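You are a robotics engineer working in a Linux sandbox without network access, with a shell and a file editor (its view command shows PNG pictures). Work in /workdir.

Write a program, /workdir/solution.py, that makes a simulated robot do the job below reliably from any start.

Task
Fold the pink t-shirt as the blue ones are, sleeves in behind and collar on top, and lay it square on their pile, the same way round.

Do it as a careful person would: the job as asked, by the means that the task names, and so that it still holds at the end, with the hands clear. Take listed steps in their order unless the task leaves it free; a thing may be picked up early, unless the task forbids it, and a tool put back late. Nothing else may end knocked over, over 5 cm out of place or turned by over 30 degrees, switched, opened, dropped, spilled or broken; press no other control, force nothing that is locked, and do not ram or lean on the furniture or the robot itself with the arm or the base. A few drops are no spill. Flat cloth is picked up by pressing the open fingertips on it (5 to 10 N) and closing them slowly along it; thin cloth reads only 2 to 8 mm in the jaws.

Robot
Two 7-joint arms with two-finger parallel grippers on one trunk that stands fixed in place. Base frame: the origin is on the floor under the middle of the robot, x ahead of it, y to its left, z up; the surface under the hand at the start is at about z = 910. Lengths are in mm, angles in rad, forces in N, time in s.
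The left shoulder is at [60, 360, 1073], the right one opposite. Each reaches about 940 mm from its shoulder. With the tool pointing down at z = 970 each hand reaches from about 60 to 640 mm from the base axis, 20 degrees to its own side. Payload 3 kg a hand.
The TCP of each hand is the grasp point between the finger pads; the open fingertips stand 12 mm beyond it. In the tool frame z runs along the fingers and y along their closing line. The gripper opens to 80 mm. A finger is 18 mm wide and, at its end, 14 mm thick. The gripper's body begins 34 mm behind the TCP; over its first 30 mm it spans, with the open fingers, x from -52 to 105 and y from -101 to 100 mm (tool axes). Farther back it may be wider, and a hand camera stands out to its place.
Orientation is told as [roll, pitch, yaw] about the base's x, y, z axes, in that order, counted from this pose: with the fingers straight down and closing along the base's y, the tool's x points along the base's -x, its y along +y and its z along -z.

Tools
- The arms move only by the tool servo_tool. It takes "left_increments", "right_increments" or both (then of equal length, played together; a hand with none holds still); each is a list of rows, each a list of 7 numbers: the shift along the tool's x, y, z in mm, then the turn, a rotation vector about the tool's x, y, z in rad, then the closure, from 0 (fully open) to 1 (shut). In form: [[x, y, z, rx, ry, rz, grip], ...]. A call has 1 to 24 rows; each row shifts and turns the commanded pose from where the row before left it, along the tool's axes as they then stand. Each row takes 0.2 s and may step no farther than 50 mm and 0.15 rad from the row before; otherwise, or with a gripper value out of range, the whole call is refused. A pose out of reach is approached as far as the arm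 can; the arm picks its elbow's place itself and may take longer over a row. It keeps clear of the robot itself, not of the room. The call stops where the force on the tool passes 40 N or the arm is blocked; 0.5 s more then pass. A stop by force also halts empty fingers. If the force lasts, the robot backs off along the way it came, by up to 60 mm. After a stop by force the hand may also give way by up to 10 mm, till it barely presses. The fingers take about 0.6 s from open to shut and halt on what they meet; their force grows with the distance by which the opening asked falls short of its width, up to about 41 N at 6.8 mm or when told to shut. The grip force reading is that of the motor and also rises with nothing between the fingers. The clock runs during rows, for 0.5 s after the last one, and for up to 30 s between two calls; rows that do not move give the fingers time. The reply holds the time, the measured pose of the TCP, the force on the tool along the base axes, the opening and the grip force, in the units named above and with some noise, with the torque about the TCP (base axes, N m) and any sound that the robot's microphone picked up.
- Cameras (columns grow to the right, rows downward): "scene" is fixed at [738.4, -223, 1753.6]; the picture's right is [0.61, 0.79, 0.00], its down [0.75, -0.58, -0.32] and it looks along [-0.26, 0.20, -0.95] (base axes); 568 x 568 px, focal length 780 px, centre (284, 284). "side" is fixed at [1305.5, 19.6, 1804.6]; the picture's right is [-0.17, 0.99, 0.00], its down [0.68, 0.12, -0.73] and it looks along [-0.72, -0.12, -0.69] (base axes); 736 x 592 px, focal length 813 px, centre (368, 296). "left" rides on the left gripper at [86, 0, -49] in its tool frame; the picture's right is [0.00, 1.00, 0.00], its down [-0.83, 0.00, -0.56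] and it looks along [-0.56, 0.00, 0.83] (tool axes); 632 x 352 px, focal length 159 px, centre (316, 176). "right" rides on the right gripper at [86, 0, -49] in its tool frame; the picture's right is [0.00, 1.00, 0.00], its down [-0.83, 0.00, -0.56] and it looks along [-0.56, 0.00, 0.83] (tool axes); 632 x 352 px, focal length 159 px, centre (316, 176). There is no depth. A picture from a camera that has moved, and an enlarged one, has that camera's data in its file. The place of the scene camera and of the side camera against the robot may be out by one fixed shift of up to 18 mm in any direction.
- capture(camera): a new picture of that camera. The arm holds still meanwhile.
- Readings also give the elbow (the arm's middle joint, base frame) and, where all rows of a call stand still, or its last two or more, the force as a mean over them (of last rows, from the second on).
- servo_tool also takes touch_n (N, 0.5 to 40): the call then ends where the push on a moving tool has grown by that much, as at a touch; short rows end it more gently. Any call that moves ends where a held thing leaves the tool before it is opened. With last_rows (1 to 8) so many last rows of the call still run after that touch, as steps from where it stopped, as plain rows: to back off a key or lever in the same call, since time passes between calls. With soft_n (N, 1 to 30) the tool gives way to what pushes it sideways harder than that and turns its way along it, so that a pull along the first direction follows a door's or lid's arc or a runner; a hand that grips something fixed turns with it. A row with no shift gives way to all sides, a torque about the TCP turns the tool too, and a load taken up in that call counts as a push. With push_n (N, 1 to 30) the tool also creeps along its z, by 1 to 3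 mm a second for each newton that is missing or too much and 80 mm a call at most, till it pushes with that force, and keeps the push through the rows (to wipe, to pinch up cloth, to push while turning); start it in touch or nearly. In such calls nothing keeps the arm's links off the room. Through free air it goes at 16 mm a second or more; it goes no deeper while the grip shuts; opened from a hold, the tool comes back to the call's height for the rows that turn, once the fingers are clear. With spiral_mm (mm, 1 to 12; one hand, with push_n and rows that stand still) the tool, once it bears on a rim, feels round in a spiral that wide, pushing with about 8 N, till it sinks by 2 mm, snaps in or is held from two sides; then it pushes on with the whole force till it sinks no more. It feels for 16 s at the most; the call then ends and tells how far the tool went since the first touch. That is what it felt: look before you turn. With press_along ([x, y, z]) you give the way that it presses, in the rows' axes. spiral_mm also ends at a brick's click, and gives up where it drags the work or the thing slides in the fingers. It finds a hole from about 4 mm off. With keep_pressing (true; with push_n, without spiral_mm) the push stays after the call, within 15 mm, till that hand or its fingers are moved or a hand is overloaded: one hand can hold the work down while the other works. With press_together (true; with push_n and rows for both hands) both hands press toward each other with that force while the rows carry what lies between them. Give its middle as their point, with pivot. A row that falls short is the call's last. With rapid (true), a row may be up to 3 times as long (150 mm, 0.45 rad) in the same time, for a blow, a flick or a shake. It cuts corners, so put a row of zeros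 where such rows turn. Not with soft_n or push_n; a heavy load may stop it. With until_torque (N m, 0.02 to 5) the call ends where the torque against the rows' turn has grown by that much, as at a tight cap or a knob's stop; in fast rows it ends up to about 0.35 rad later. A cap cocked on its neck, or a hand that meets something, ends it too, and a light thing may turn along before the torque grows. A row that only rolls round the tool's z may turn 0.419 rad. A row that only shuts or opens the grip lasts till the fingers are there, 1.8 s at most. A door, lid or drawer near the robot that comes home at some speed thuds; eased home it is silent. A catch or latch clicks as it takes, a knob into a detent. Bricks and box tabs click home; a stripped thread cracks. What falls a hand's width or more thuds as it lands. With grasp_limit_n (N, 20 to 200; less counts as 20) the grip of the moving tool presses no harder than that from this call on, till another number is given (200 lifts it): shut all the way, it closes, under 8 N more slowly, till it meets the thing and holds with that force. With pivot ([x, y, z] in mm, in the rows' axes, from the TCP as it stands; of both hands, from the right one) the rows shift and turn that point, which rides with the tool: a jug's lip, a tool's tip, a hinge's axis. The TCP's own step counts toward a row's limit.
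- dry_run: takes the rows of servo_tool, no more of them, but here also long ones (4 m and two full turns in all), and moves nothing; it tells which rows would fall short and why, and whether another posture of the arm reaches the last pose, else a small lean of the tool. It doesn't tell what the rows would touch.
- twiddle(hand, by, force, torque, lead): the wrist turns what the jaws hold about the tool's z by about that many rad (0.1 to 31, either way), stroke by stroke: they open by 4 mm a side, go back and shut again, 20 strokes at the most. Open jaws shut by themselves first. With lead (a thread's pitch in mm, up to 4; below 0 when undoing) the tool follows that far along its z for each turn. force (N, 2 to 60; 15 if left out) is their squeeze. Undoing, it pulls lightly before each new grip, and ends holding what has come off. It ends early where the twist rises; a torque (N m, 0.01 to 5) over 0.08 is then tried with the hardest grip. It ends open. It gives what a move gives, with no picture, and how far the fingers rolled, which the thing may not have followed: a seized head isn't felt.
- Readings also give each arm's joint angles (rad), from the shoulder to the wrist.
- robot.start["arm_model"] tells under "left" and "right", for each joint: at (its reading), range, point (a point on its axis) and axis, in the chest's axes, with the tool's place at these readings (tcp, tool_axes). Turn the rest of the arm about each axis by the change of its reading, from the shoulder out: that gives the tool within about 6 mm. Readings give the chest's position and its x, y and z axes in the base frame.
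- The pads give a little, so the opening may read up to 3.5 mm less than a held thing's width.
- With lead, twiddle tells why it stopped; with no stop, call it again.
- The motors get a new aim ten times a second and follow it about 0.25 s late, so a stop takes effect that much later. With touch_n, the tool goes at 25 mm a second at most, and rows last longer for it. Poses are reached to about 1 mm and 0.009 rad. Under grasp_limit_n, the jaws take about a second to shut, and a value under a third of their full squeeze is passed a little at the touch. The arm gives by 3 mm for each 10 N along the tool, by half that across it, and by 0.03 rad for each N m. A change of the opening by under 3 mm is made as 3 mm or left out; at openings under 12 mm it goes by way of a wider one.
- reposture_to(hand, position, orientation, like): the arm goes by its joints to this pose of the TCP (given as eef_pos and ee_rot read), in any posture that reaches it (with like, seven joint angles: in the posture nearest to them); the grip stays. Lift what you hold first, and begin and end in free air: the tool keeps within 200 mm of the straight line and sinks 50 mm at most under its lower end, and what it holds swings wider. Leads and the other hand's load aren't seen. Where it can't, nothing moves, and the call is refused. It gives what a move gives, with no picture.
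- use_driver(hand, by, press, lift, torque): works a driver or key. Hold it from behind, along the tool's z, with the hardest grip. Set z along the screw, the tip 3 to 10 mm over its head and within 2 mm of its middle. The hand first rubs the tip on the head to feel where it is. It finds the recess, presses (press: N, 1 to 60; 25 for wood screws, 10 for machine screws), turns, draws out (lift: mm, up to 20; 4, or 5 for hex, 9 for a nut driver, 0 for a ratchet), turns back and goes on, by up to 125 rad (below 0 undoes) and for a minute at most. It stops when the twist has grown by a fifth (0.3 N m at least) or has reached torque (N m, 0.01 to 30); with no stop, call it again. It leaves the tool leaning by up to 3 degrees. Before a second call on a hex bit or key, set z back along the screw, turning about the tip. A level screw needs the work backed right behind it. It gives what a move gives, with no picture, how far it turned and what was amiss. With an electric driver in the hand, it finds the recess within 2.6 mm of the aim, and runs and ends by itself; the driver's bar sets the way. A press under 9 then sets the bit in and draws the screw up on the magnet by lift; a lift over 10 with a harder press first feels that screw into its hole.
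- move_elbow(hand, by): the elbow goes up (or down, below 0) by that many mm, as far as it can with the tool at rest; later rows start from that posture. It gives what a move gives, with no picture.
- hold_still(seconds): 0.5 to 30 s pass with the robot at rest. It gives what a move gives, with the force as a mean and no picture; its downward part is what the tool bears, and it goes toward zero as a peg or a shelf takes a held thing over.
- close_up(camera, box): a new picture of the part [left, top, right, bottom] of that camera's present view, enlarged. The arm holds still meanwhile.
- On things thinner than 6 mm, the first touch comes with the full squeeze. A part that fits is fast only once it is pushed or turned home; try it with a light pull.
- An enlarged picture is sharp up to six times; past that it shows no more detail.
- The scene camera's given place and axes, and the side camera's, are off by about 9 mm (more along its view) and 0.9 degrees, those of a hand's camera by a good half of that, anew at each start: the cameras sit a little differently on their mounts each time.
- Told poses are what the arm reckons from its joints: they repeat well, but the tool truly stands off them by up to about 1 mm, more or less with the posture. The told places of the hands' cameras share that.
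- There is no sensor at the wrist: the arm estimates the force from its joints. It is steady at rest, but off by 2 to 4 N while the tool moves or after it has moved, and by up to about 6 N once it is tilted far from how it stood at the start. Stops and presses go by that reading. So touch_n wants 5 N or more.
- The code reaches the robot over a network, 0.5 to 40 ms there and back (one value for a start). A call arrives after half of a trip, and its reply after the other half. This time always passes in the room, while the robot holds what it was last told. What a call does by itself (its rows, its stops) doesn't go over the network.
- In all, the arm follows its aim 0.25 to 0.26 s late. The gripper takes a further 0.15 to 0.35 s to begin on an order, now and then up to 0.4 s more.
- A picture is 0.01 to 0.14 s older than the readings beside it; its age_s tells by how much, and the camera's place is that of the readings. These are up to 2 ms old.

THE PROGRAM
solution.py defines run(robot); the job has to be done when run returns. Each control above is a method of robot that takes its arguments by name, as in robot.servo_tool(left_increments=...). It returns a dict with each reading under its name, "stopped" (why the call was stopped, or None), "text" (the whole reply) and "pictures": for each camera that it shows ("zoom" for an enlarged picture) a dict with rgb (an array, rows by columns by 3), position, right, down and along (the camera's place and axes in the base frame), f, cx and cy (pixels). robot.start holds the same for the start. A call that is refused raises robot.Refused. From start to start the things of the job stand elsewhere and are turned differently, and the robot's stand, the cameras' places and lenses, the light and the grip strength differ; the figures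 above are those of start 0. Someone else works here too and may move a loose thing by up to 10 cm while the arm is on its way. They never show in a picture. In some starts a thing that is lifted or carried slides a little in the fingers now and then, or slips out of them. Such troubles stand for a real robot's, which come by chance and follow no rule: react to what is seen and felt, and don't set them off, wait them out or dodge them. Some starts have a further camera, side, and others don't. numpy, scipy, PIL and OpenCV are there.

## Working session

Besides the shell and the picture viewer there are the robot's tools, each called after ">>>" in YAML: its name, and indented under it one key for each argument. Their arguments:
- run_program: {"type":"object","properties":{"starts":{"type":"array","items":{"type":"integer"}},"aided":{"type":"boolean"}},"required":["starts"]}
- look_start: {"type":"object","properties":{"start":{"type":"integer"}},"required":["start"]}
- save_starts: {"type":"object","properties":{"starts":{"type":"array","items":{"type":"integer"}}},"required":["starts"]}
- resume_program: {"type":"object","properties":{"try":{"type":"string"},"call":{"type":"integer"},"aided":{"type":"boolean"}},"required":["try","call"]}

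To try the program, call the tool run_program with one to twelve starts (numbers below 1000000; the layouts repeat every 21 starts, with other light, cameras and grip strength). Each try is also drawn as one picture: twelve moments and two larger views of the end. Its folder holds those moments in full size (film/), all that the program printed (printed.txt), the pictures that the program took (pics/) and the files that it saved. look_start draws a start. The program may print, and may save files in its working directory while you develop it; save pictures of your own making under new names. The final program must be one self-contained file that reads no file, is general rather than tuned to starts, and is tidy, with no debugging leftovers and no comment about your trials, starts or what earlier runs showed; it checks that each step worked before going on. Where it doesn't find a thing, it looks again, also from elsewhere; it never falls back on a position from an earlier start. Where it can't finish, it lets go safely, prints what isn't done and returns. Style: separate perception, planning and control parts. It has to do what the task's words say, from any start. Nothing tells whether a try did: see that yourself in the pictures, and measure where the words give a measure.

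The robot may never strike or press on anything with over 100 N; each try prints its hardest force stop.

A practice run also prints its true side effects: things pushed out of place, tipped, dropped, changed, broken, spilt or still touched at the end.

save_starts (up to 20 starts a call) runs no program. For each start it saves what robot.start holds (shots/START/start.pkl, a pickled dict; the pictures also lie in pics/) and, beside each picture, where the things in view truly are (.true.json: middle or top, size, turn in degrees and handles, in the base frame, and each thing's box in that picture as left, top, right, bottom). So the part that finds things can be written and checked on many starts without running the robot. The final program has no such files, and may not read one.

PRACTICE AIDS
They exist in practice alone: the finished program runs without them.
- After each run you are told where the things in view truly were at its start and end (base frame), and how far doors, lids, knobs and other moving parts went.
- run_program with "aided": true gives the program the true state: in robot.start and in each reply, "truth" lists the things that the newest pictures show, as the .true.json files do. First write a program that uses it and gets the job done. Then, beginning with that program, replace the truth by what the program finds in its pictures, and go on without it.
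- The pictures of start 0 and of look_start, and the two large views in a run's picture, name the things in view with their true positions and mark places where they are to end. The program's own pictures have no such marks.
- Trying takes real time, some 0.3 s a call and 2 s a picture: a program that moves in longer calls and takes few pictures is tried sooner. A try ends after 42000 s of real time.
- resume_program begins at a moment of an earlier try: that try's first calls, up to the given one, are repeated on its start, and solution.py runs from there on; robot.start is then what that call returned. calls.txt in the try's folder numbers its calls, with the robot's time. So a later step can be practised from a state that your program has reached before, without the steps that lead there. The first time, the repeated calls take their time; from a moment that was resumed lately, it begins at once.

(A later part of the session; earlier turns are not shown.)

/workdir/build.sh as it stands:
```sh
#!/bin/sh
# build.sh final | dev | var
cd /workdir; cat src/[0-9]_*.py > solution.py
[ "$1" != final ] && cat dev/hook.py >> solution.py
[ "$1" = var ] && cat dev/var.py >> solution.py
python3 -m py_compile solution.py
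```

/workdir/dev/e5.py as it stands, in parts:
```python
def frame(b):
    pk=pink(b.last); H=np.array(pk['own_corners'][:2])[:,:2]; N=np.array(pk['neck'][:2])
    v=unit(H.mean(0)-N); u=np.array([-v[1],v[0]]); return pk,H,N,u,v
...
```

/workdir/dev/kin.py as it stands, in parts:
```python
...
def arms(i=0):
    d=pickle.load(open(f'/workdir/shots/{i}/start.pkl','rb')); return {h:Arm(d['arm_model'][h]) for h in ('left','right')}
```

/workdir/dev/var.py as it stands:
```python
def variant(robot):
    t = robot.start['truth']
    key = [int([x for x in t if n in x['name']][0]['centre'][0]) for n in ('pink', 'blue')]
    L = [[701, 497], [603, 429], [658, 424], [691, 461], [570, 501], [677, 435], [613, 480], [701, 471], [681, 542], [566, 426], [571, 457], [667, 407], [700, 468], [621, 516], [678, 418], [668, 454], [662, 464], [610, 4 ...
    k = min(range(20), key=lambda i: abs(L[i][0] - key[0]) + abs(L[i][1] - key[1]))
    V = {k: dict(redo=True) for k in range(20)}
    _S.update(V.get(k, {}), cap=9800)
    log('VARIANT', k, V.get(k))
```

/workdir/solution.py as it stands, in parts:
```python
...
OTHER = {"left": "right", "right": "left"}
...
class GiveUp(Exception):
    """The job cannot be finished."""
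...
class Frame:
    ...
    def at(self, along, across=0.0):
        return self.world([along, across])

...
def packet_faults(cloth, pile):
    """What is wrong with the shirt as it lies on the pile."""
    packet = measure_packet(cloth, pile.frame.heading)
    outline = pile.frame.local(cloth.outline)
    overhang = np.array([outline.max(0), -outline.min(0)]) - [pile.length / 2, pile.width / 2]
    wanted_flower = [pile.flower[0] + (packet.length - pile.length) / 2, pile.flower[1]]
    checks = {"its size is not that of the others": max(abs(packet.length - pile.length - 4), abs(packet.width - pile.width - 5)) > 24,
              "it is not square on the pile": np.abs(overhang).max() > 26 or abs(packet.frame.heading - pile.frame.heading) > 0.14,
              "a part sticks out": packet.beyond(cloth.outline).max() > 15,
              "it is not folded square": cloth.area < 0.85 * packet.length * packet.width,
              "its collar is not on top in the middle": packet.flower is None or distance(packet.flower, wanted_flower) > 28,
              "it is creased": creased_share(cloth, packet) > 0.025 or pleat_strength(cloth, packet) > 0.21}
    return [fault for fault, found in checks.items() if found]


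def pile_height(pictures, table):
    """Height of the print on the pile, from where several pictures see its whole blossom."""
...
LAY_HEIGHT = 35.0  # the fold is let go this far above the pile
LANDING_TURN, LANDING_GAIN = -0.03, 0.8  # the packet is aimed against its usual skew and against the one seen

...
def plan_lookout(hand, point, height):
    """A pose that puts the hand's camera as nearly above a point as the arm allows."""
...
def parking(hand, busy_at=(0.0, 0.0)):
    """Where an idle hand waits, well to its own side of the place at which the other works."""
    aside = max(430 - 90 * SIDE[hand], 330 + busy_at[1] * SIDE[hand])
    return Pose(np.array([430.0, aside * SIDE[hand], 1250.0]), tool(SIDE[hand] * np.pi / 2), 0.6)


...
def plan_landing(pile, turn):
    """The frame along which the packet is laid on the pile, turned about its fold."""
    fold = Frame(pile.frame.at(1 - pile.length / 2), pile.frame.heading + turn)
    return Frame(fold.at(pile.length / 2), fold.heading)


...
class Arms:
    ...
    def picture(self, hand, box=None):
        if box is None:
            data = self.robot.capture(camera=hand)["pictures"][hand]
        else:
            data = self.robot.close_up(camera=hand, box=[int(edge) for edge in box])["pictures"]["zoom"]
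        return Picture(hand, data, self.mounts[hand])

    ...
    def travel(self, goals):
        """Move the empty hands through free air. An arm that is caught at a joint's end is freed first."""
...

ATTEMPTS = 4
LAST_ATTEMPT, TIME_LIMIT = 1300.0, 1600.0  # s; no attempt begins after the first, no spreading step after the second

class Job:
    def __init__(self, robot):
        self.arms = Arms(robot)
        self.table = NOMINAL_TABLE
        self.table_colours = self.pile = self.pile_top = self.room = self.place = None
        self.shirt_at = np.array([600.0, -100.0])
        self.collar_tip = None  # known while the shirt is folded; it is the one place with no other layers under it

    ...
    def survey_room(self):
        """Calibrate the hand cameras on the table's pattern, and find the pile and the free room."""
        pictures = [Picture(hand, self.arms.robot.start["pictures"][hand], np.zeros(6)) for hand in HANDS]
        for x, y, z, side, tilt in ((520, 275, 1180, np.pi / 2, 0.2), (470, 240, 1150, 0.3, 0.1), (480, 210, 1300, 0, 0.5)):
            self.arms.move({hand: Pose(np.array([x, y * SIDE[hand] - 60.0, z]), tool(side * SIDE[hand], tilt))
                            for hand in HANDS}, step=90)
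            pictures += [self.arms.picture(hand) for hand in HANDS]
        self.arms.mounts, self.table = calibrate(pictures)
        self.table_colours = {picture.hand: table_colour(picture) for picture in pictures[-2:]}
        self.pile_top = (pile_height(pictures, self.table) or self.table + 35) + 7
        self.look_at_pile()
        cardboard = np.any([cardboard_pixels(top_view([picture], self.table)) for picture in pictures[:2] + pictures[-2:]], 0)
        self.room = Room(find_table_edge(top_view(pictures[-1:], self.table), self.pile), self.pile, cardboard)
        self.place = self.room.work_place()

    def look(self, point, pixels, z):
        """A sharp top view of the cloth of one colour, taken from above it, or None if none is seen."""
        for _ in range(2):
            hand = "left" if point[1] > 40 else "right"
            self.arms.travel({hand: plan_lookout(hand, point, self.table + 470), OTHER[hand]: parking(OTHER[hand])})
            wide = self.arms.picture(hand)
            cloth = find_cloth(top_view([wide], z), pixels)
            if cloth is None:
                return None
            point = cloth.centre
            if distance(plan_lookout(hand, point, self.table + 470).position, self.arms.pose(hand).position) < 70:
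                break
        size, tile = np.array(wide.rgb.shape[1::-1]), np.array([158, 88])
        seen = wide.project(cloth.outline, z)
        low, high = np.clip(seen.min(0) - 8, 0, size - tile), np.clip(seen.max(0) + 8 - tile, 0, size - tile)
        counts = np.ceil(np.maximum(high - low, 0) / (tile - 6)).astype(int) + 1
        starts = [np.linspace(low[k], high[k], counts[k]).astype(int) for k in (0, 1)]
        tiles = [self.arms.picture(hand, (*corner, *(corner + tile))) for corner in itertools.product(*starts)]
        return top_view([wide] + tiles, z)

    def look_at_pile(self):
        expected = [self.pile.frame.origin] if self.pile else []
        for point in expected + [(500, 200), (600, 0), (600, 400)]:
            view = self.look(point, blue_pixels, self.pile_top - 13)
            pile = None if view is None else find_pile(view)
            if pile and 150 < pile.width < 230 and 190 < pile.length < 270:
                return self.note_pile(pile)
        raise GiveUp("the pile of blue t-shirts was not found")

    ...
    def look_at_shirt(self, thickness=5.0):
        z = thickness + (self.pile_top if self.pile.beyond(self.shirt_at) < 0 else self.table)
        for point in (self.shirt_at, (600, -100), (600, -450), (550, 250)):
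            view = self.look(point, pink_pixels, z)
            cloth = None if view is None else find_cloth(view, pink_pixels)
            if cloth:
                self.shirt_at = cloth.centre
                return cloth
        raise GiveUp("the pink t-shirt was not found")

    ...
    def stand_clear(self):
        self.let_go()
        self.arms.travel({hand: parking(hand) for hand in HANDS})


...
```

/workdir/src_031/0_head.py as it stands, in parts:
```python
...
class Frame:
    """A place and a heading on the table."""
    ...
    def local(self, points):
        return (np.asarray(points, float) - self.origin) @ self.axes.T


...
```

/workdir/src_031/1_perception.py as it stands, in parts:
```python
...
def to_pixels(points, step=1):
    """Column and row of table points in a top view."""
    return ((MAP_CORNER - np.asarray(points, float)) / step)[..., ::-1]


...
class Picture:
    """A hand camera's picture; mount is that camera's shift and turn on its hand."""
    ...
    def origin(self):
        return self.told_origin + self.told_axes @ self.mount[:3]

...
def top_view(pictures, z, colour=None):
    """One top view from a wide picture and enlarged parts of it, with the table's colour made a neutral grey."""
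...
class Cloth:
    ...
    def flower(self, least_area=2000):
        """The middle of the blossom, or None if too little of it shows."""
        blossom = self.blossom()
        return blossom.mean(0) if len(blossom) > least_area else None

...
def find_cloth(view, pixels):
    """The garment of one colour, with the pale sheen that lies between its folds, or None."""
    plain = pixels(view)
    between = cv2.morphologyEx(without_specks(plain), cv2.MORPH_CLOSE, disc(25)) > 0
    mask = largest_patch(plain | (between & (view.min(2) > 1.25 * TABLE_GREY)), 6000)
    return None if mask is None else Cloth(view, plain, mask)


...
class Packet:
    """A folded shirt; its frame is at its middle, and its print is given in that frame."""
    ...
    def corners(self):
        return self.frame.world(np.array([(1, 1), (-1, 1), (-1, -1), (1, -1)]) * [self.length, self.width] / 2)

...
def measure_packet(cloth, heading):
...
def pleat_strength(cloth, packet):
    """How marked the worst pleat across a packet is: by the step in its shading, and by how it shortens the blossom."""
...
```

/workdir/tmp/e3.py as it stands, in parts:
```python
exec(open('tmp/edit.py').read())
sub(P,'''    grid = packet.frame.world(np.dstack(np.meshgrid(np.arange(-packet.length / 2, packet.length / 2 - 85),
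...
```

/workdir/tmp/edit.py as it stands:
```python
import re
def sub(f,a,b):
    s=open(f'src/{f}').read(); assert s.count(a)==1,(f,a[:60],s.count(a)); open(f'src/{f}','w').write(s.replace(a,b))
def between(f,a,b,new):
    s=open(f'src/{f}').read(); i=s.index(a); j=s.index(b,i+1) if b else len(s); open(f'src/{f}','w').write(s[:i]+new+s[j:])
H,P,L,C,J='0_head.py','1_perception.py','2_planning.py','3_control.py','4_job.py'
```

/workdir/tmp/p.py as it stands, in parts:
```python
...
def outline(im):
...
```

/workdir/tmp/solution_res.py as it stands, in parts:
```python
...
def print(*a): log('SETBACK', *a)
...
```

View /workdir/start0/pics/000_side.png

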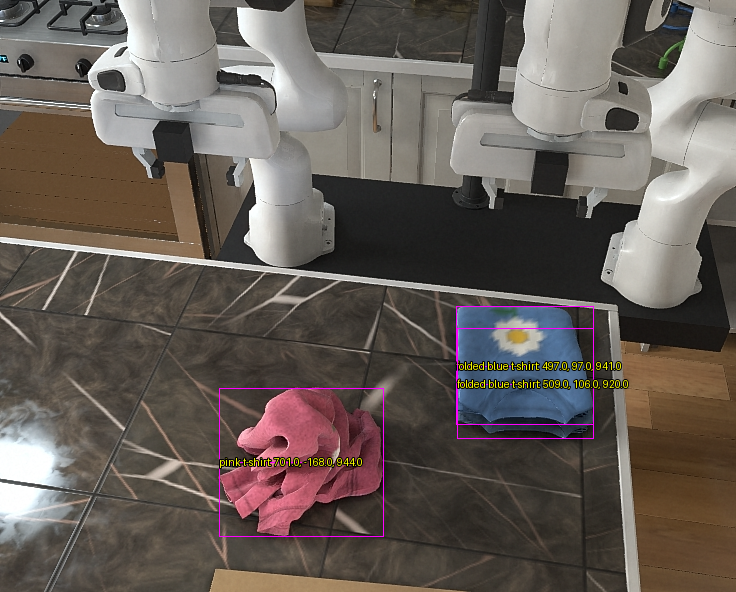

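```bash
cd /workdir && cat > dev/low_031.py <<'EOF'
{88:(509,108,-90),89:(441,198,-89),90:(486,162,-91),91:(471,150,-88),92:(548,155,-94),93:(434,195,-84),94:(464,302,-95),95:(411,305,-93),96:(473,199,-86),97:(523,111,-85),98:(427,219,-91),99:(451,201,-93)}
EOF
cat > dev/both.py <<'EOF'
"""both.py RUN: edges of the final pink shirt against the top and the lower blue shirt"""
import sys,pickle,glob
exec(''.join(open(f'src/{n}.py').read() for n in('0_head','1_perception')))
run=sys.argv[1]; T,W=[eval(open(f'dev/{n}_{run}.py').read()) for n in('true','low')]
for s in T:
    f=sorted(glob.glob(f'runs/{run}_start{s}/top_*.png'))[-1]; c=find_cloth(cv2.imread(f)[...,::-1].astype('f4'),pink_pixels); o=[]
    for x,y,yaw in (T[s],W[s]):
        L=Frame(np.array([x,y],float),np.radians(yaw+90)).local(c.outline); o.append(np.int_(np.round([L[:,0].max()-114.5,-L[:,0].min()-114.5,L[:,1].max()-94.5,-L[:,1].min()-94.5])))
    k=measure_packet(c,np.radians(T[s][2]+90))
    print(s,'top',o[0],'lower',o[1],'worst',[int(np.abs(e).max()) for e in o],f'pleat {pleat_strength(c,k):.2f}')
EOF
python3 dev/both.py 031
cat > tmp/cnt.py <<'EOF'
import sys,glob,json,re,pickle
exec(''.join(open(f'src/{n}.py').read() for n in('0_head','1_perception')))
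def load(f,hand,mount):
    d=json.load(open(f[:-4]+'.json')); d['rgb']=cv2.imread(f)[...,::-1].copy(); return Picture(hand,d,mount)
out=[]
for d in sorted(glob.glob('runs/03[01]_start*')):
    fs=sorted(f for f in glob.glob(d+'/pics/*.png') if re.search('_(left|right|zoom)',f)); kind=lambda f:f[:-4].split('_')[-1]; p=pickle.load(open(d+'/top_01.pkl','rb')); n=0
    for f in fs[:8]:
        c=find_cloth(top_view([load(f,kind(f),p['mounts'][kind(f)])],p['table']+40),blue_pixels); n+=c is not None and c.flower(3400) is not None
    out.append(n)
print('pictures showing the blue blossom',out)
EOF
python3 tmp/cnt.py
```

```text
88 top [-15  11   1  14] lower [-28  20  -2  18] worst [15, 28] pleat 0.04
89 top [-3  6 -1 11] lower [-16  18  -9  15] worst [11, 18] pleat 0.06
90 top [-5 12  7  0] lower [-12  22   3   4] worst [12, 22] pleat 0.11
91 top [-7 13 13  4] lower [-18  28   8  14] worst [13, 28] pleat 0.09
92 top [ 2  2 10  3] lower [-6 12 10  3] worst [10, 12] pleat -0.00
93 top [ 2 12  2  1] lower [-9 22 -6 12] worst [12, 22] pleat 0.19
94 top [-13  10  -1  -2] lower [-23  22   0  -1] worst [13, 23] pleat 0.05
95 top [14  2  4 10] lower [ 3 10 -3 13] worst [14, 13] pleat 0.10
96 top [ 9 -3  4  6] lower [-4  8 -2 13] worst [9, 13] pleat 0.02
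97 top [-14  15  -8   6] lower [-27  26 -15  12] worst [15, 27] pleat 0.05
98 top [ 0 15 -3 11] lower [-11  24 -10  14] worst [15, 24] pleat 0.03
99 top [-16  18  -4   6] lower [-25  25  -9   8] worst [18, 25] pleat 0.04
pictures showing the blue blossom [7, 5, 7, 6, 6, 6, 6, 8, 7, 6, 6, 6, 7, 6, 6, 7, 8, 5, 7, 5, 6, 8, 6, 7]
```

```bash
cd /workdir && cat > tmp/e4.py <<'EOF'
exec(open('tmp/edit.py').read())
sub(L,'''LANDING_TURN, LANDING_GAIN''','''LANDING_LEAD = 6.0  # the packet is aimed this far ahead, as it settles toward its fold
LANDING_TURN, LANDING_GAIN''')
sub(L,'''pile.frame.at(1 - pile.length / 2)''','''pile.frame.at(LANDING_LEAD - pile.length / 2)''')
sub(P,'''    overhang = np.array([outline.max(0), -outline.min(0)]) - [pile.length / 2, pile.width / 2]
''','''    overhang = np.abs(np.array([outline.max(0), -outline.min(0)]) - [pile.length / 2, pile.width / 2])
''')
sub(P,'''np.abs(overhang).max() > 26 or''','''(overhang > [21, 25]).any() or''')
sub(J,'''        self.pile_top = (pile_height(pictures, self.table) or self.table + 35) + 7
''','''        self.pile_top = self.measure_pile_top(pictures)
''')
sub(J,'''    def look(self, point, pixels, z):''','''    def go_over(self, point):
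        """Bring a hand's camera above a point. Gives that hand."""
        hand = "left" if point[1] > 40 else "right"
        self.arms.travel({hand: plan_lookout(hand, point, self.table + 470), OTHER[hand]: parking(OTHER[hand])})
        return hand

    def measure_pile_top(self, pictures):
        """The pile's height, from these pictures and from further ones if too few of them show its print."""
        height = pile_height(pictures, self.table)
        for point in PILE_SEARCH:
            if height is None:
                pictures = [*pictures, self.arms.picture(self.go_over(point))]
                height = pile_height(pictures, self.table)
        if height is None:
            raise GiveUp("the pile of blue t-shirts was not found")
        return height + 7

    def look(self, point, pixels, z):''')
sub(J,'''            hand = "left" if point[1] > 40 else "right"
            self.arms.travel({hand: plan_lookout(hand, point, self.table + 470), OTHER[hand]: parking(OTHER[hand])})
            wide =''','''            hand = self.go_over(point)
            wide =''')
sub(J,'''expected + [(500, 200), (600, 0), (600, 400)]''','''expected + PILE_SEARCH''')
sub(J,'''(self.shirt_at, (600, -100), (600, -450), (550, 250))''','''[self.shirt_at] + SHIRT_SEARCH''')
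sub(J,'''np.array([600.0, -100.0])''','''np.array(SHIRT_SEARCH[0], float)''')
sub(J,'''ATTEMPTS = 4
''','''PILE_SEARCH = [(500, 200), (600, 0), (600, 400)]  # places to look down from
SHIRT_SEARCH = [(600, -100), (600, -450), (550, 250)]
ATTEMPTS = 4
''')
EOF
python3 tmp/e4.py; ./build.sh final; diff tmp/solution_031.py solution.py; python3 dev/mock.py 019_start27 1,2,3,4,5,6,7,8 ""
cat >> solution.py <<'EOF'


def run(robot):
    job = Job(robot)
    job.survey_room()
    print("usual", job.pile_top, "from new pictures only", job.measure_pile_top([]))
    job.stand_clear()
EOF
```

```text
659c659
<     overhang = np.array([outline.max(0), -outline.min(0)]) - [pile.length / 2, pile.width / 2]
---
>     overhang = np.abs(np.array([outline.max(0), -outline.min(0)]) - [pile.length / 2, pile.width / 2])
662c662
<               "it is not square on the pile": np.abs(overhang).max() > 26 or abs(packet.frame.heading - pile.frame.heading) > 0.14,
---
>               "it is not square on the pile": (overhang > [21, 25]).any() or abs(packet.frame.heading - pile.frame.heading) > 0.14,
726a727
> LANDING_LEAD = 6.0  # the packet is aimed this far ahead, as it settles toward its fold
944c945
<     fold = Frame(pile.frame.at(1 - pile.length / 2), pile.frame.heading + turn)
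---
>     fold = Frame(pile.frame.at(LANDING_LEAD - pile.length / 2), pile.frame.heading + turn)
1202a1204,1205
> PILE_SEARCH = [(500, 200), (600, 0), (600, 400)]  # places to look down from
> SHIRT_SEARCH = [(600, -100), (600, -450), (550, 250)]
1212c1215
<         self.shirt_at = np.array([600.0, -100.0])
---
>         self.shirt_at = np.array(SHIRT_SEARCH[0], float)
1240c1243
<         self.pile_top = (pile_height(pictures, self.table) or self.table + 35) + 7
---
>         self.pile_top = self.measure_pile_top(pictures)
1245a1249,1265
>     def go_over(self, point):
>         """Bring a hand's camera above a point. Gives that hand."""
>         hand = "left" if point[1] > 40 else "right"
>         self.arms.travel({hand: plan_lookout(hand, point, self.table + 470), OTHER[hand]: parking(OTHER[hand])})
>         return hand
> 
>     def measure_pile_top(self, pictures):
>         """The pile's height, from these pictures and from further ones if too few of them show its print."""
>         height = pile_height(pictures, self.table)
>         for point in PILE_SEARCH:
>             if height is None:
>                 pictures = [*pictures, self.arms.picture(self.go_over(point))]
>                 height = pile_height(pictures, self.table)
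>         if height is None:
>             raise GiveUp("the pile of blue t-shirts was not found")
>         return height + 7
> 
1249,1250c1269
<             hand = "left" if point[1] > 40 else "right"
<             self.arms.travel({hand: plan_lookout(hand, point, self.table + 470), OTHER[hand]: parking(OTHER[hand])})
---
>             hand = self.go_over(point)
1268c1287
<         for point in expected + [(500, 200), (600, 0), (600, 400)]:
---
>         for point in expected + PILE_SEARCH:
1283c1302
<         for point in (self.shirt_at, (600, -100), (600, -450), (550, 250)):
---
>         for point in [self.shirt_at] + SHIRT_SEARCH:
 rows 478 out of reach [('right', (np.int64(750), np.int64(-150), np.int64(1000)), 705)]
```

>>> run_program:
  starts: [76,79,95]
  aided: true

```text
start 76: the program ran to its end; ended at 24 s after 20 calls; force stops 0; side effects: none; picture: runs/032_start76/film.png
truly, at the start (base frame, mm): pink t-shirt middle [621.0, -148.0, 944.0], its own corners (two of the hem, then the upper outer ends) [[560.0, -165.0, 912.0], [612.0, -144.0, 911.0], [681.0, -229.0, 911.0], [559.0, -91.0, 911.0]], the middle of its top edge [711.0, -139.0, 911.0], 20% lying open; folded blue t-shirt middle [516.0, 101.0, 941.0], turned -83.0 degrees; folded blue t-shirt middle [527.0, 111.0, 920.0], turned -85.0 degrees; scrap cardboard sheet middle [950.0, -50.0, 912.0], turned 94.0 degrees
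truly, at the end (base frame, mm): pink t-shirt middle [621.0, -148.0, 944.0], its own corners (two of the hem, then the upper outer ends) [[560.0, -165.0, 912.0], [612.0, -144.0, 911.0], [681.0, -229.0, 911.0], [559.0, -91.0, 911.0]], the middle of its top edge [711.0, -139.0, 911.0], 20% lying open; folded blue t-shirt middle [516.0, 101.0, 941.0], turned -83.0 degrees; folded blue t-shirt middle [527.0, 111.0, 920.0], turned -85.0 degrees
usual 953.1188299194694 from new pictures only 951.1188299194694

start 79: the program ran to its end; ended at 27 s after 22 calls; force stops 0; side effects: none; picture: runs/032_start79/film.png
truly, at the start (base frame, mm): pink t-shirt middle [662.0, 26.0, 944.0], its own corners (two of the hem, then the upper outer ends) [[600.0, 14.0, 912.0], [654.0, 30.0, 911.0], [716.0, -60.0, 911.0], [605.0, 87.0, 911.0]], the middle of its top edge [753.0, 28.0, 911.0], 20% lying open; folded blue t-shirt middle [464.0, 306.0, 941.0], turned -91.0 degrees; folded blue t-shirt middle [474.0, 308.0, 920.0], turned -93.0 degrees
truly, at the end (base frame, mm): pink t-shirt middle [662.0, 26.0, 944.0], its own corners (two of the hem, then the upper outer ends) [[600.0, 14.0, 912.0], [654.0, 30.0, 911.0], [716.0, -60.0, 911.0], [605.0, 87.0, 911.0]], the middle of its top edge [753.0, 28.0, 911.0], 20% lying open; folded blue t-shirt middle [464.0, 306.0, 941.0], turned -91.0 degrees; folded blue t-shirt middle [474.0, 308.0, 920.0], turned -93.0 degrees
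usual 949.6485251414965 from new pictures only 951.6485251414965

start 95: the program ran to its end; ended at 27 s after 22 calls; force stops 0; side effects: none; picture: runs/032_start95/film.png
truly, at the start (base frame, mm): pink t-shirt middle [667.0, 33.0, 944.0], its own corners (two of the hem, then the upper outer ends) [[607.0, 56.0, 912.0], [662.0, 41.0, 911.0], [667.0, -68.0, 911.0], [650.0, 116.0, 911.0]], the middle of its top edge [745.0, -13.0, 911.0], 20% lying open; folded blue t-shirt middle [407.0, 303.0, 941.0], turned -89.0 degrees; folded blue t-shirt middle [417.0, 307.0, 920.0], turned -91.0 degrees
truly, at the end (base frame, mm): pink t-shirt middle [667.0, 33.0, 944.0], its own corners (two of the hem, then the upper outer ends) [[607.0, 56.0, 912.0], [662.0, 41.0, 911.0], [667.0, -68.0, 911.0], [650.0, 116.0, 911.0]], the middle of its top edge [745.0, -13.0, 911.0], 20% lying open; folded blue t-shirt middle [407.0, 303.0, 941.0], turned -89.0 degrees; folded blue t-shirt middle [417.0, 307.0, 920.0], turned -91.0 degrees
usual 952.6158287582564 from new pictures only 951.6158287582564
```

```bash
cd /workdir && ./build.sh final && tail -n 14 solution.py && cp solution.py tmp/solution_033.py && cp -r src src_033
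```

```text
        self.arms.travel({hand: parking(hand) for hand in HANDS})


def run(robot):
    job = Job(robot)
    try:
        job.run()
        print("The pink t-shirt is folded and lies on the pile.")
    except (GiveUp, Setback) as reason:
        print(f"Not done: {reason}.")
    try:
        job.stand_clear()
    except Setback as reason:
        print(f"The hands could not be moved clear: {reason}.")
```

>>> run_program:
  starts: [100,101,102,103,104,105,106,107,108,109,110,111]

```text
start 100: the program ran to its end; ended at 238 s after 152 calls; force stops 0; side effects: none; picture: runs/033_start100/film.png
truly, at the start (base frame, mm): pink t-shirt middle [662.0, 26.0, 944.0], its own corners (two of the hem, then the upper outer ends) [[600.0, 14.0, 912.0], [654.0, 30.0, 911.0], [716.0, -60.0, 911.0], [605.0, 87.0, 911.0]], the middle of its top edge [753.0, 27.0, 911.0], 20% lying open; folded blue t-shirt middle [464.0, 305.0, 941.0], turned -91.0 degrees; folded blue t-shirt middle [474.0, 308.0, 920.0], turned -93.0 degrees
truly, at the end (base frame, mm): pink t-shirt middle [450.0, 301.0, 969.0], its own corners (two of the hem, then the upper outer ends) [[555.0, 362.0, 963.0], [493.0, 252.0, 964.0], [459.0, 278.0, 975.0], [489.0, 271.0, 976.0]], the middle of its top edge [569.0, 313.0, 954.0], 29% lying open; folded blue t-shirt middle [463.0, 306.0, 941.0], turned -90.0 degrees; folded blue t-shirt middle [473.0, 308.0, 920.0], turned -93.0 degrees
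The pink t-shirt is folded and lies on the pile.

start 101: the program ran to its end; ended at 265 s after 168 calls; force stops 0; side effects: none; picture: runs/033_start101/film.png
truly, at the start (base frame, mm): pink t-shirt middle [610.0, -28.0, 944.0], its own corners (two of the hem, then the upper outer ends) [[550.0, -50.0, 912.0], [601.0, -25.0, 911.0], [676.0, -104.0, 911.0], [543.0, 23.0, 911.0]], the middle of its top edge [699.0, -12.0, 911.0], 20% lying open; folded blue t-shirt middle [458.0, 255.0, 941.0], turned -92.0 degrees; folded blue t-shirt middle [468.0, 256.0, 920.0], turned -95.0 degrees
truly, at the end (base frame, mm): pink t-shirt middle [449.0, 254.0, 965.0], its own corners (two of the hem, then the upper outer ends) [[523.0, 300.0, 958.0], [522.0, 179.0, 959.0], [487.0, 278.0, 965.0], [471.0, 251.0, 956.0]], the middle of its top edge [569.0, 236.0, 948.0], 30% lying open; folded blue t-shirt middle [452.0, 255.0, 941.0], turned -92.0 degrees; folded blue t-shirt middle [462.0, 256.0, 920.0], turned -95.0 degrees
The pink t-shirt is folded and lies on the pile.

start 102: the program ran to its end; ended at 506 s after 306 calls; force stops 0; side effects: none; picture: runs/033_start102/film.png
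truly, at the start (base frame, mm): pink t-shirt middle [717.0, -72.0, 944.0], its own corners (two of the hem, then the upper outer ends) [[655.0, -60.0, 912.0], [711.0, -65.0, 911.0], [736.0, -171.0, 911.0], [686.0, 6.0, 911.0]], the middle of its top edge [802.0, -103.0, 911.0], 20% lying open; folded blue t-shirt middle [536.0, 206.0, 941.0], turned -87.0 degrees; folded blue t-shirt middle [547.0, 212.0, 920.0], turned -90.0 degrees
truly, at the end (base frame, mm): pink t-shirt middle [515.0, 217.0, 967.0], its own corners (two of the hem, then the upper outer ends) [[587.0, 269.0, 958.0], [584.0, 179.0, 955.0], [521.0, 212.0, 976.0], [545.0, 224.0, 973.0]], the middle of its top edge [631.0, 232.0, 953.0], 29% lying open; folded blue t-shirt middle [523.0, 215.0, 941.0], turned -81.0 degrees; folded blue t-shirt middle [534.0, 226.0, 920.0], turned -84.0 degrees
Starting over: the shirt lies on the pile, but it is not square on the pile.
The pink t-shirt is folded and lies on the pile.

start 103: the program ran to its end; ended at 514 s after 317 calls; force stops 0; side effects: none; picture: runs/033_start103/film.png
truly, at the start (base frame, mm): pink t-shirt middle [626.0, -71.0, 944.0], its own corners (two of the hem, then the upper outer ends) [[563.0, -60.0, 912.0], [620.0, -64.0, 911.0], [647.0, -170.0, 911.0], [594.0, 7.0, 911.0]], the middle of its top edge [712.0, -101.0, 911.0], 20% lying open; folded blue t-shirt middle [458.0, 195.0, 941.0], turned -88.0 degrees; folded blue t-shirt middle [469.0, 200.0, 920.0], turned -90.0 degrees
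truly, at the end (base frame, mm): pink t-shirt middle [429.0, 213.0, 968.0], its own corners (two of the hem, then the upper outer ends) [[497.0, 245.0, 963.0], [521.0, 164.0, 953.0], [440.0, 235.0, 983.0], [412.0, 235.0, 976.0]], the middle of its top edge [548.0, 235.0, 953.0], 26% lying open; folded blue t-shirt middle [455.0, 207.0, 941.0], turned -80.0 degrees; folded blue t-shirt middle [466.0, 219.0, 920.0], turned -82.0 degrees
Starting over: the shirt lies on the pile, but its size is not that of the others and it is not square on the pile and it is not folded square and its collar is not on top in the middle and it is creased.
The pink t-shirt is folded and lies on the pile.

start 104: the program ran to its end; ended at 547 s after 334 calls; force stops 0; side effects: none; picture: runs/033_start104/film.png
truly, at the start (base frame, mm): pink t-shirt middle [580.0, -168.0, 944.0], its own corners (two of the hem, then the upper outer ends) [[521.0, -192.0, 912.0], [570.0, -166.0, 911.0], [649.0, -242.0, 911.0], [511.0, -119.0, 911.0]], the middle of its top edge [668.0, -149.0, 911.0], 20% lying open; folded blue t-shirt middle [479.0, 104.0, 941.0], turned -90.0 degrees; folded blue t-shirt middle [489.0, 107.0, 920.0], turned -92.0 degrees
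truly, at the end (base frame, mm): pink t-shirt middle [463.0, 100.0, 967.0], its own corners (two of the hem, then the upper outer ends) [[548.0, 152.0, 959.0], [530.0, 30.0, 960.0], [492.0, 110.0, 961.0], [489.0, 81.0, 974.0]], the middle of its top edge [585.0, 106.0, 950.0], 29% lying open; folded blue t-shirt middle [469.0, 105.0, 941.0], turned -90.0 degrees; folded blue t-shirt middle [479.0, 108.0, 920.0], turned -92.0 degrees
Starting over: the shirt lies on the pile, but its collar is not on top in the middle.
The pink t-shirt is folded and lies on the pile.

start 105: the program ran to its end; ended at 266 s after 167 calls; force stops 0; side effects: none; picture: runs/033_start105/film.png
truly, at the start (base frame, mm): pink t-shirt middle [701.0, -168.0, 944.0], its own corners (two of the hem, then the upper outer ends) [[637.0, -171.0, 912.0], [693.0, -162.0, 911.0], [741.0, -260.0, 911.0], [653.0, -99.0, 911.0]], the middle of its top edge [791.0, -179.0, 911.0], 20% lying open; folded blue t-shirt middle [497.0, 97.0, 941.0], turned -83.0 degrees; folded blue t-shirt middle [509.0, 106.0, 920.0], turned -86.0 degrees
truly, at the end (base frame, mm): pink t-shirt middle [482.0, 93.0, 966.0], its own corners (two of the hem, then the upper outer ends) [[553.0, 167.0, 957.0], [570.0, 33.0, 962.0], [511.0, 123.0, 964.0], [534.0, 66.0, 976.0]], the middle of its top edge [597.0, 111.0, 953.0], 29% lying open; folded blue t-shirt middle [495.0, 97.0, 941.0], turned -83.0 degrees; folded blue t-shirt middle [507.0, 106.0, 920.0], turned -85.0 degrees
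The pink t-shirt is folded and lies on the pile.

start 106: the program ran to its end; ended at 209 s after 131 calls; force stops 0; side effects: none; picture: runs/033_start106/film.png
truly, at the start (base frame, mm): pink t-shirt middle [603.0, -62.0, 944.0], its own corners (two of the hem, then the upper outer ends) [[543.0, -40.0, 912.0], [598.0, -54.0, 911.0], [605.0, -163.0, 911.0], [585.0, 20.0, 911.0]], the middle of its top edge [682.0, -107.0, 911.0], 20% lying open; folded blue t-shirt middle [429.0, 201.0, 941.0], turned -96.0 degrees; folded blue t-shirt middle [439.0, 198.0, 920.0], turned -99.0 degrees
truly, at the end (base frame, mm): pink t-shirt middle [408.0, 204.0, 965.0], its own corners (two of the hem, then the upper outer ends) [[495.0, 253.0, 956.0], [464.0, 145.0, 959.0], [438.0, 186.0, 957.0], [421.0, 228.0, 956.0]], the middle of its top edge [536.0, 205.0, 953.0], 31% lying open; folded blue t-shirt middle [426.0, 202.0, 941.0], turned -95.0 degrees; folded blue t-shirt middle [436.0, 200.0, 920.0], turned -98.0 degrees
The pink t-shirt is folded and lies on the pile.

start 107: the program ran to its end; ended at 228 s after 145 calls; force stops 0; side effects: none; picture: runs/033_start107/film.png
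truly, at the start (base frame, mm): pink t-shirt middle [658.0, -101.0, 944.0], its own corners (two of the hem, then the upper outer ends) [[595.0, -93.0, 912.0], [651.0, -94.0, 911.0], [682.0, -199.0, 911.0], [622.0, -25.0, 911.0]], the middle of its top edge [745.0, -128.0, 911.0], 20% lying open; folded blue t-shirt middle [424.0, 166.0, 941.0], turned -88.0 degrees; folded blue t-shirt middle [434.0, 171.0, 920.0], turned -91.0 degrees
truly, at the end (base frame, mm): pink t-shirt middle [412.0, 165.0, 967.0], its own corners (two of the hem, then the upper outer ends) [[490.0, 205.0, 960.0], [464.0, 99.0, 953.0], [474.0, 74.0, 956.0], [433.0, 204.0, 970.0]], the middle of its top edge [534.0, 186.0, 952.0], 29% lying open; folded blue t-shirt middle [422.0, 166.0, 941.0], turned -88.0 degrees; folded blue t-shirt middle [432.0, 171.0, 920.0], turned -90.0 degrees
The pink t-shirt is folded and lies on the pile.

start 108: the program ran to its end; ended at 882 s after 543 calls; force stops 0; side effects: none; picture: runs/033_start108/film.png
truly, at the start (base frame, mm): pink t-shirt middle [691.0, -59.0, 944.0], its own corners (two of the hem, then the upper outer ends) [[628.0, -65.0, 912.0], [683.0, -54.0, 911.0], [737.0, -149.0, 911.0], [640.0, 8.0, 911.0]], the middle of its top edge [782.0, -66.0, 911.0], 20% lying open; folded blue t-shirt middle [461.0, 197.0, 941.0], turned -88.0 degrees; folded blue t-shirt middle [471.0, 202.0, 920.0], turned -91.0 degrees
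truly, at the end (base frame, mm): pink t-shirt middle [440.0, 193.0, 967.0], its own corners (two of the hem, then the upper outer ends) [[527.0, 263.0, 960.0], [517.0, 125.0, 957.0], [474.0, 142.0, 971.0], [481.0, 158.0, 979.0]], the middle of its top edge [557.0, 202.0, 953.0], 29% lying open; folded blue t-shirt middle [457.0, 198.0, 941.0], turned -87.0 degrees; folded blue t-shirt middle [468.0, 204.0, 920.0], turned -89.0 degrees
Starting over: the shirt was dragged out of shape.
The pink t-shirt is folded and lies on the pile.

start 109: the program ran to its end; ended at 253 s after 154 calls; force stops 0; side effects: none; picture: runs/033_start109/film.png
truly, at the start (base frame, mm): pink t-shirt middle [570.0, -149.0, 944.0], its own corners (two of the hem, then the upper outer ends) [[507.0, -141.0, 912.0], [563.0, -142.0, 911.0], [594.0, -247.0, 911.0], [534.0, -73.0, 911.0]], the middle of its top edge [657.0, -176.0, 911.0], 20% lying open; folded blue t-shirt middle [501.0, 103.0, 941.0], turned -87.0 degrees; folded blue t-shirt middle [512.0, 108.0, 920.0], turned -90.0 degrees
truly, at the end (base frame, mm): pink t-shirt middle [481.0, 96.0, 968.0], its own corners (two of the hem, then the upper outer ends) [[570.0, 142.0, 965.0], [552.0, 42.0, 957.0], [514.0, 118.0, 971.0], [513.0, 64.0, 969.0]], the middle of its top edge [597.0, 100.0, 953.0], 27% lying open; folded blue t-shirt middle [497.0, 102.0, 941.0], turned -87.0 degrees; folded blue t-shirt middle [508.0, 107.0, 920.0], turned -90.0 degrees
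The pink t-shirt is folded and lies on the pile.

start 110: the program ran to its end; ended at 749 s after 420 calls; force stops 1, the hardest at 50 N; side effects: none; picture: runs/033_start110/film.png
truly, at the start (base frame, mm): pink t-shirt middle [676.0, -55.0, 944.0], its own corners (two of the hem, then the upper outer ends) [[613.0, -61.0, 912.0], [668.0, -50.0, 911.0], [722.0, -146.0, 911.0], [625.0, 11.0, 911.0]], the middle of its top edge [767.0, -62.0, 911.0], 21% lying open; folded blue t-shirt middle [435.0, 192.0, 941.0], turned -87.0 degrees; folded blue t-shirt middle [446.0, 198.0, 920.0], turned -89.0 degrees
truly, at the end (base frame, mm): pink t-shirt middle [416.0, 195.0, 968.0], its own corners (two of the hem, then the upper outer ends) [[474.0, 290.0, 960.0], [481.0, 137.0, 953.0], [490.0, 192.0, 968.0], [449.0, 172.0, 981.0]], the middle of its top edge [531.0, 212.0, 953.0], 30% lying open; folded blue t-shirt middle [425.0, 192.0, 941.0], turned -84.0 degrees; folded blue t-shirt middle [437.0, 201.0, 920.0], turned -87.0 degrees
Starting over: the sides do not lie straight.
The pink t-shirt is folded and lies on the pile.

start 111: the program ran to its end; ended at 216 s after 137 calls; force stops 0; side effects: none; picture: runs/033_start111/film.png
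truly, at the start (base frame, mm): pink t-shirt middle [613.0, -85.0, 944.0], its own corners (two of the hem, then the upper outer ends) [[551.0, -74.0, 912.0], [607.0, -78.0, 911.0], [633.0, -184.0, 911.0], [582.0, -7.0, 911.0]], the middle of its top edge [699.0, -116.0, 911.0], 20% lying open; folded blue t-shirt middle [480.0, 157.0, 941.0], turned -88.0 degrees; folded blue t-shirt middle [490.0, 162.0, 920.0], turned -91.0 degrees
truly, at the end (base frame, mm): pink t-shirt middle [467.0, 149.0, 968.0], its own corners (two of the hem, then the upper outer ends) [[572.0, 192.0, 964.0], [537.0, 101.0, 959.0], [495.0, 76.0, 981.0], [500.0, 164.0, 957.0]], the middle of its top edge [572.0, 148.0, 955.0], 25% lying open; folded blue t-shirt middle [477.0, 157.0, 941.0], turned -89.0 degrees; folded blue t-shirt middle [487.0, 161.0, 920.0], turned -91.0 degrees
The pink t-shirt is folded and lies on the pile.
```

```bash
cd /workdir && cat > dev/true_033.py <<'EOF'
{100:(463,306,-90),101:(452,255,-92),102:(523,215,-81),103:(455,207,-80),104:(469,105,-90),105:(495,97,-83),106:(426,202,-95),107:(422,166,-88),108:(457,198,-87),109:(497,102,-87),110:(425,192,-84),111:(477,157,-89)}
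EOF
cat > dev/low_033.py <<'EOF'
{100:(473,308,-93),101:(462,256,-95),102:(534,226,-84),103:(466,219,-82),104:(479,108,-92),105:(507,106,-85),106:(436,200,-98),107:(432,171,-90),108:(468,204,-89),109:(508,107,-90),110:(437,201,-87),111:(487,161,-91)}
EOF
python3 dev/replay.py 033 && python3 dev/both.py 033 && python3 dev/uend.py 033 4 0.8
```

```text
runs/033_start100 10 909.7 952.7
runs/033_start101 11 912.1 954.1
runs/033_start102 20 910.8 953.8
runs/033_start103 21 910.5 952.5
runs/033_start104 23 912.6 953.6
runs/033_start105 10 909.5 951.5
runs/033_start106 8 909.8 952.8
runs/033_start107 9 908.4 951.4
runs/033_start108 35 907.8 950.8
runs/033_start109 10 909.5 952.5
runs/033_start110 28 907.8 949.8
runs/033_start111 8 909.9 951.9
100 top [ 4 12  6  8] lower [-3 19  8 10] worst [12, 19] pleat 0.19
101 top [11 -5  3 18] lower [-1  5  4 17] worst [18, 17] pleat 0.17
102 top [7 0 9 0] lower [-8 11  2 10] worst [9, 11] pleat 0.16
103 top [-3 14  3 -8] lower [-18  26  -5   6] worst [14, 26] pleat 0.06
104 top [ 15 -14  -6  17] lower [ 4 -7 -7 19] worst [17, 19] pleat 0.08
105 top [4 2 4 5] lower [-7 15 -2 12] worst [5, 15] pleat 0.14
106 top [ 8 11  7  9] lower [ 0 20  8 11] worst [11, 20] pleat 0.17
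107 top [11  1  5  6] lower [ 2 13  2 10] worst [11, 13] pleat 0.10
108 top [ 0 10  3  7] lower [-9 20 -2 12] worst [10, 20] pleat 0.14
109 top [-4  7 -1  4] lower [-15  16  -5   8] worst [7, 16] pleat 0.06
110 top [ 8  0 13 13] lower [-3 13  6 18] worst [13, 18] pleat 0.20
111 top [-5  2 -3  3] lower [-16  11 -10   6] worst [5, 16] pleat 0.02
100 246x196 (pile seen 226x180) off [-6 -2] 2deg edges far/near/left/right [ 4 12  6  8] out 3 fill 0.89 cr 0.011 []
101 233x192 (pile seen 225x180) off [ 7 -4] -3deg edges far/near/left/right [11 -5  3 18] out 10 fill 0.97 cr 0.014 []
102 233x188 (pile seen 224x180) off [3 6] -2deg edges far/near/left/right [7 0 9 0] out 6 fill 0.92 cr 0.006 []
103 241x172 (pile seen 226x180) off [-8  8] 1deg edges far/near/left/right [-3 14  3 -8] out 8 fill 0.80 cr 0.009 ['it is not fold', 'its collar is ']
104 226x189 (pile seen 218x174) off [15 -8] -2deg edges far/near/left/right [ 15 -14  -6  17] out 9 fill 0.94 cr 0.008 []
105 236x188 (pile seen 224x180) off [ 2 -1] -1deg edges far/near/left/right [4 2 4 5] out 6 fill 0.94 cr 0.001 []
106 248x194 (pile seen 227x180) off [-2 -1] 1deg edges far/near/left/right [ 8 11  7  9] out 6 fill 0.93 cr 0.011 []
107 238x188 (pile seen 227x180) off [5 2] 2deg edges far/near/left/right [11  1  5  6] out 10 fill 0.95 cr 0.005 []
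108 240x191 (pile seen 228x182) off [-5 -2] 0deg edges far/near/left/right [ 0 10  3  7] out 5 fill 0.93 cr 0.004 []
109 230x184 (pile seen 224x180) off [-6 -2] -1deg edges far/near/left/right [-4  7 -1  4] out 4 fill 0.94 cr 0.000 []
110 237x200 (pile seen 228x181) off [4 0] -1deg edges far/near/left/right [ 8  0 13 13] out 8 fill 0.92 cr 0.005 []
111 223x180 (pile seen 224x180) off [-4 -4] -2deg edges far/near/left/right [-5  2 -3  3] out 4 fill 0.94 cr 0.000 []
```

View /workdir/tmp/a.png

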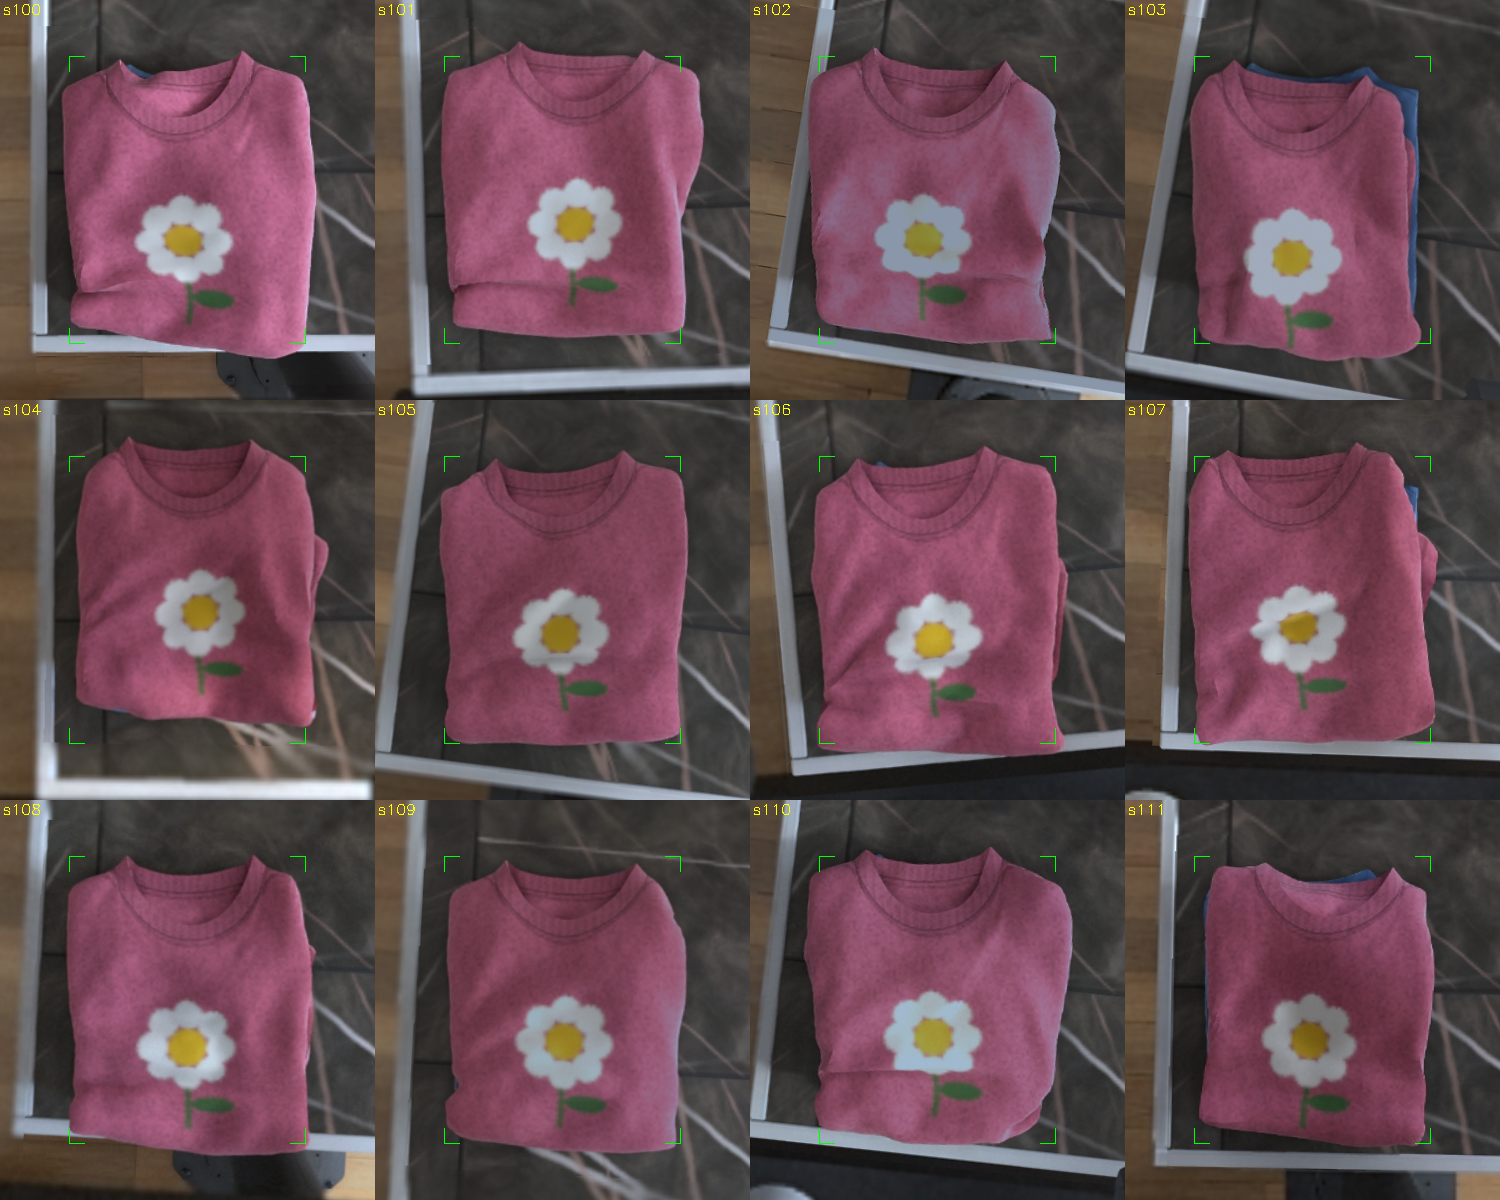

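```bash
cd /workdir && ls -la --time-style=full-iso runs/033_start1*/printed.txt runs/031_start9[169]/printed.txt | awk '{print $7,$9}'; for s in 108 110; do cat runs/033_start$s/printed.txt; done; grep -v -E "^[0-9]+ [0-9.]+ s (servo_tool|capture|close_up)$" runs/033_start110/calls.txt | head
cat > tmp/pilev.py <<'EOF'
import sys,glob,json,re,pickle
exec(''.join(open(f'src/{n}.py').read() for n in('0_head','1_perception')))
def load(f,hand,mount):
    d=json.load(open(f[:-4]+'.json')); d['rgb']=cv2.imread(f)[...,::-1].copy(); return Picture(hand,d,mount)
o=[]
for d,top,low in (('031_start95',(407,303,-89),(417,307,-91)),('031_start93',(426,185,-82),(438,196,-84)),('033_start106',(429,201,-96),(439,198,-99))):
    d='runs/'+d; fs=sorted(f for f in glob.glob(d+'/pics/*.png') if re.search('_(left|right|zoom)',f)); kind=lambda f:f[:-4].split('_')[-1]
    p=pickle.load(open(d+'/top_01.pkl','rb')); groups=[]
    for f in fs[8:]:
        if kind(f)=='zoom': groups[-1].append(f)
        else: groups.append([f])
    g=[g for g in groups if len(g)>1][0]; hand=kind(g[0]); ps=[load(f,hand,p['mounts'][hand]) for f in g]; print(ps[0].origin.round())
    v=np.clip(top_view(ps,930)[...,::-1]*1.4,0,255).astype('u1'); S=2.0
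    w=cv2.resize(cv2.getRectSubPix(v,(300,320),tuple(map(float,to_pixels(np.array(top[:2]))))),None,fx=S,fy=S)
    for (x,y,a),col in ((top,(0,255,0)),(low,(0,0,255))):
        for q in Packet(Frame(np.array([x,y],float),np.radians(a+90)),229,189).corners():
            cv2.drawMarker(w,tuple(int(t) for t in (to_pixels(q)-to_pixels(np.array(top[:2])))*S+[300,320]),col,0,14)
    o.append(w)
cv2.imwrite('tmp/a.png',np.hstack(o))
EOF
python3 tmp/pilev.py
```

```text
04:16:02.145171929 runs/031_start91/printed.txt
04:17:56.861176768 runs/031_start96/printed.txt
04:16:12.629172372 runs/031_start99/printed.txt
05:49:57.402821071 runs/033_start100/printed.txt
05:54:20.327240681 runs/033_start101/printed.txt
06:35:26.215344688 runs/033_start102/printed.txt
06:39:55.847356061 runs/033_start103/printed.txt
06:36:39.103347762 runs/033_start104/printed.txt
05:52:39.303236420 runs/033_start105/printed.txt
05:41:09.017387329 runs/033_start106/printed.txt
05:47:57.033434880 runs/033_start107/printed.txt
07:38:30.423504300 runs/033_start108/printed.txt
05:49:59.596832456 runs/033_start109/printed.txt
07:17:31.523451201 runs/033_start110/printed.txt
05:48:06.129933097 runs/033_start111/printed.txt
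Starting over: the shirt was dragged out of shape.
The pink t-shirt is folded and lies on the pile.
Starting over: the sides do not lie straight.
The pink t-shirt is folded and lies on the pile.
[ 498.  299. 1385.]
[ 499.  199. 1384.]
[ 495.  202. 1378.]
```

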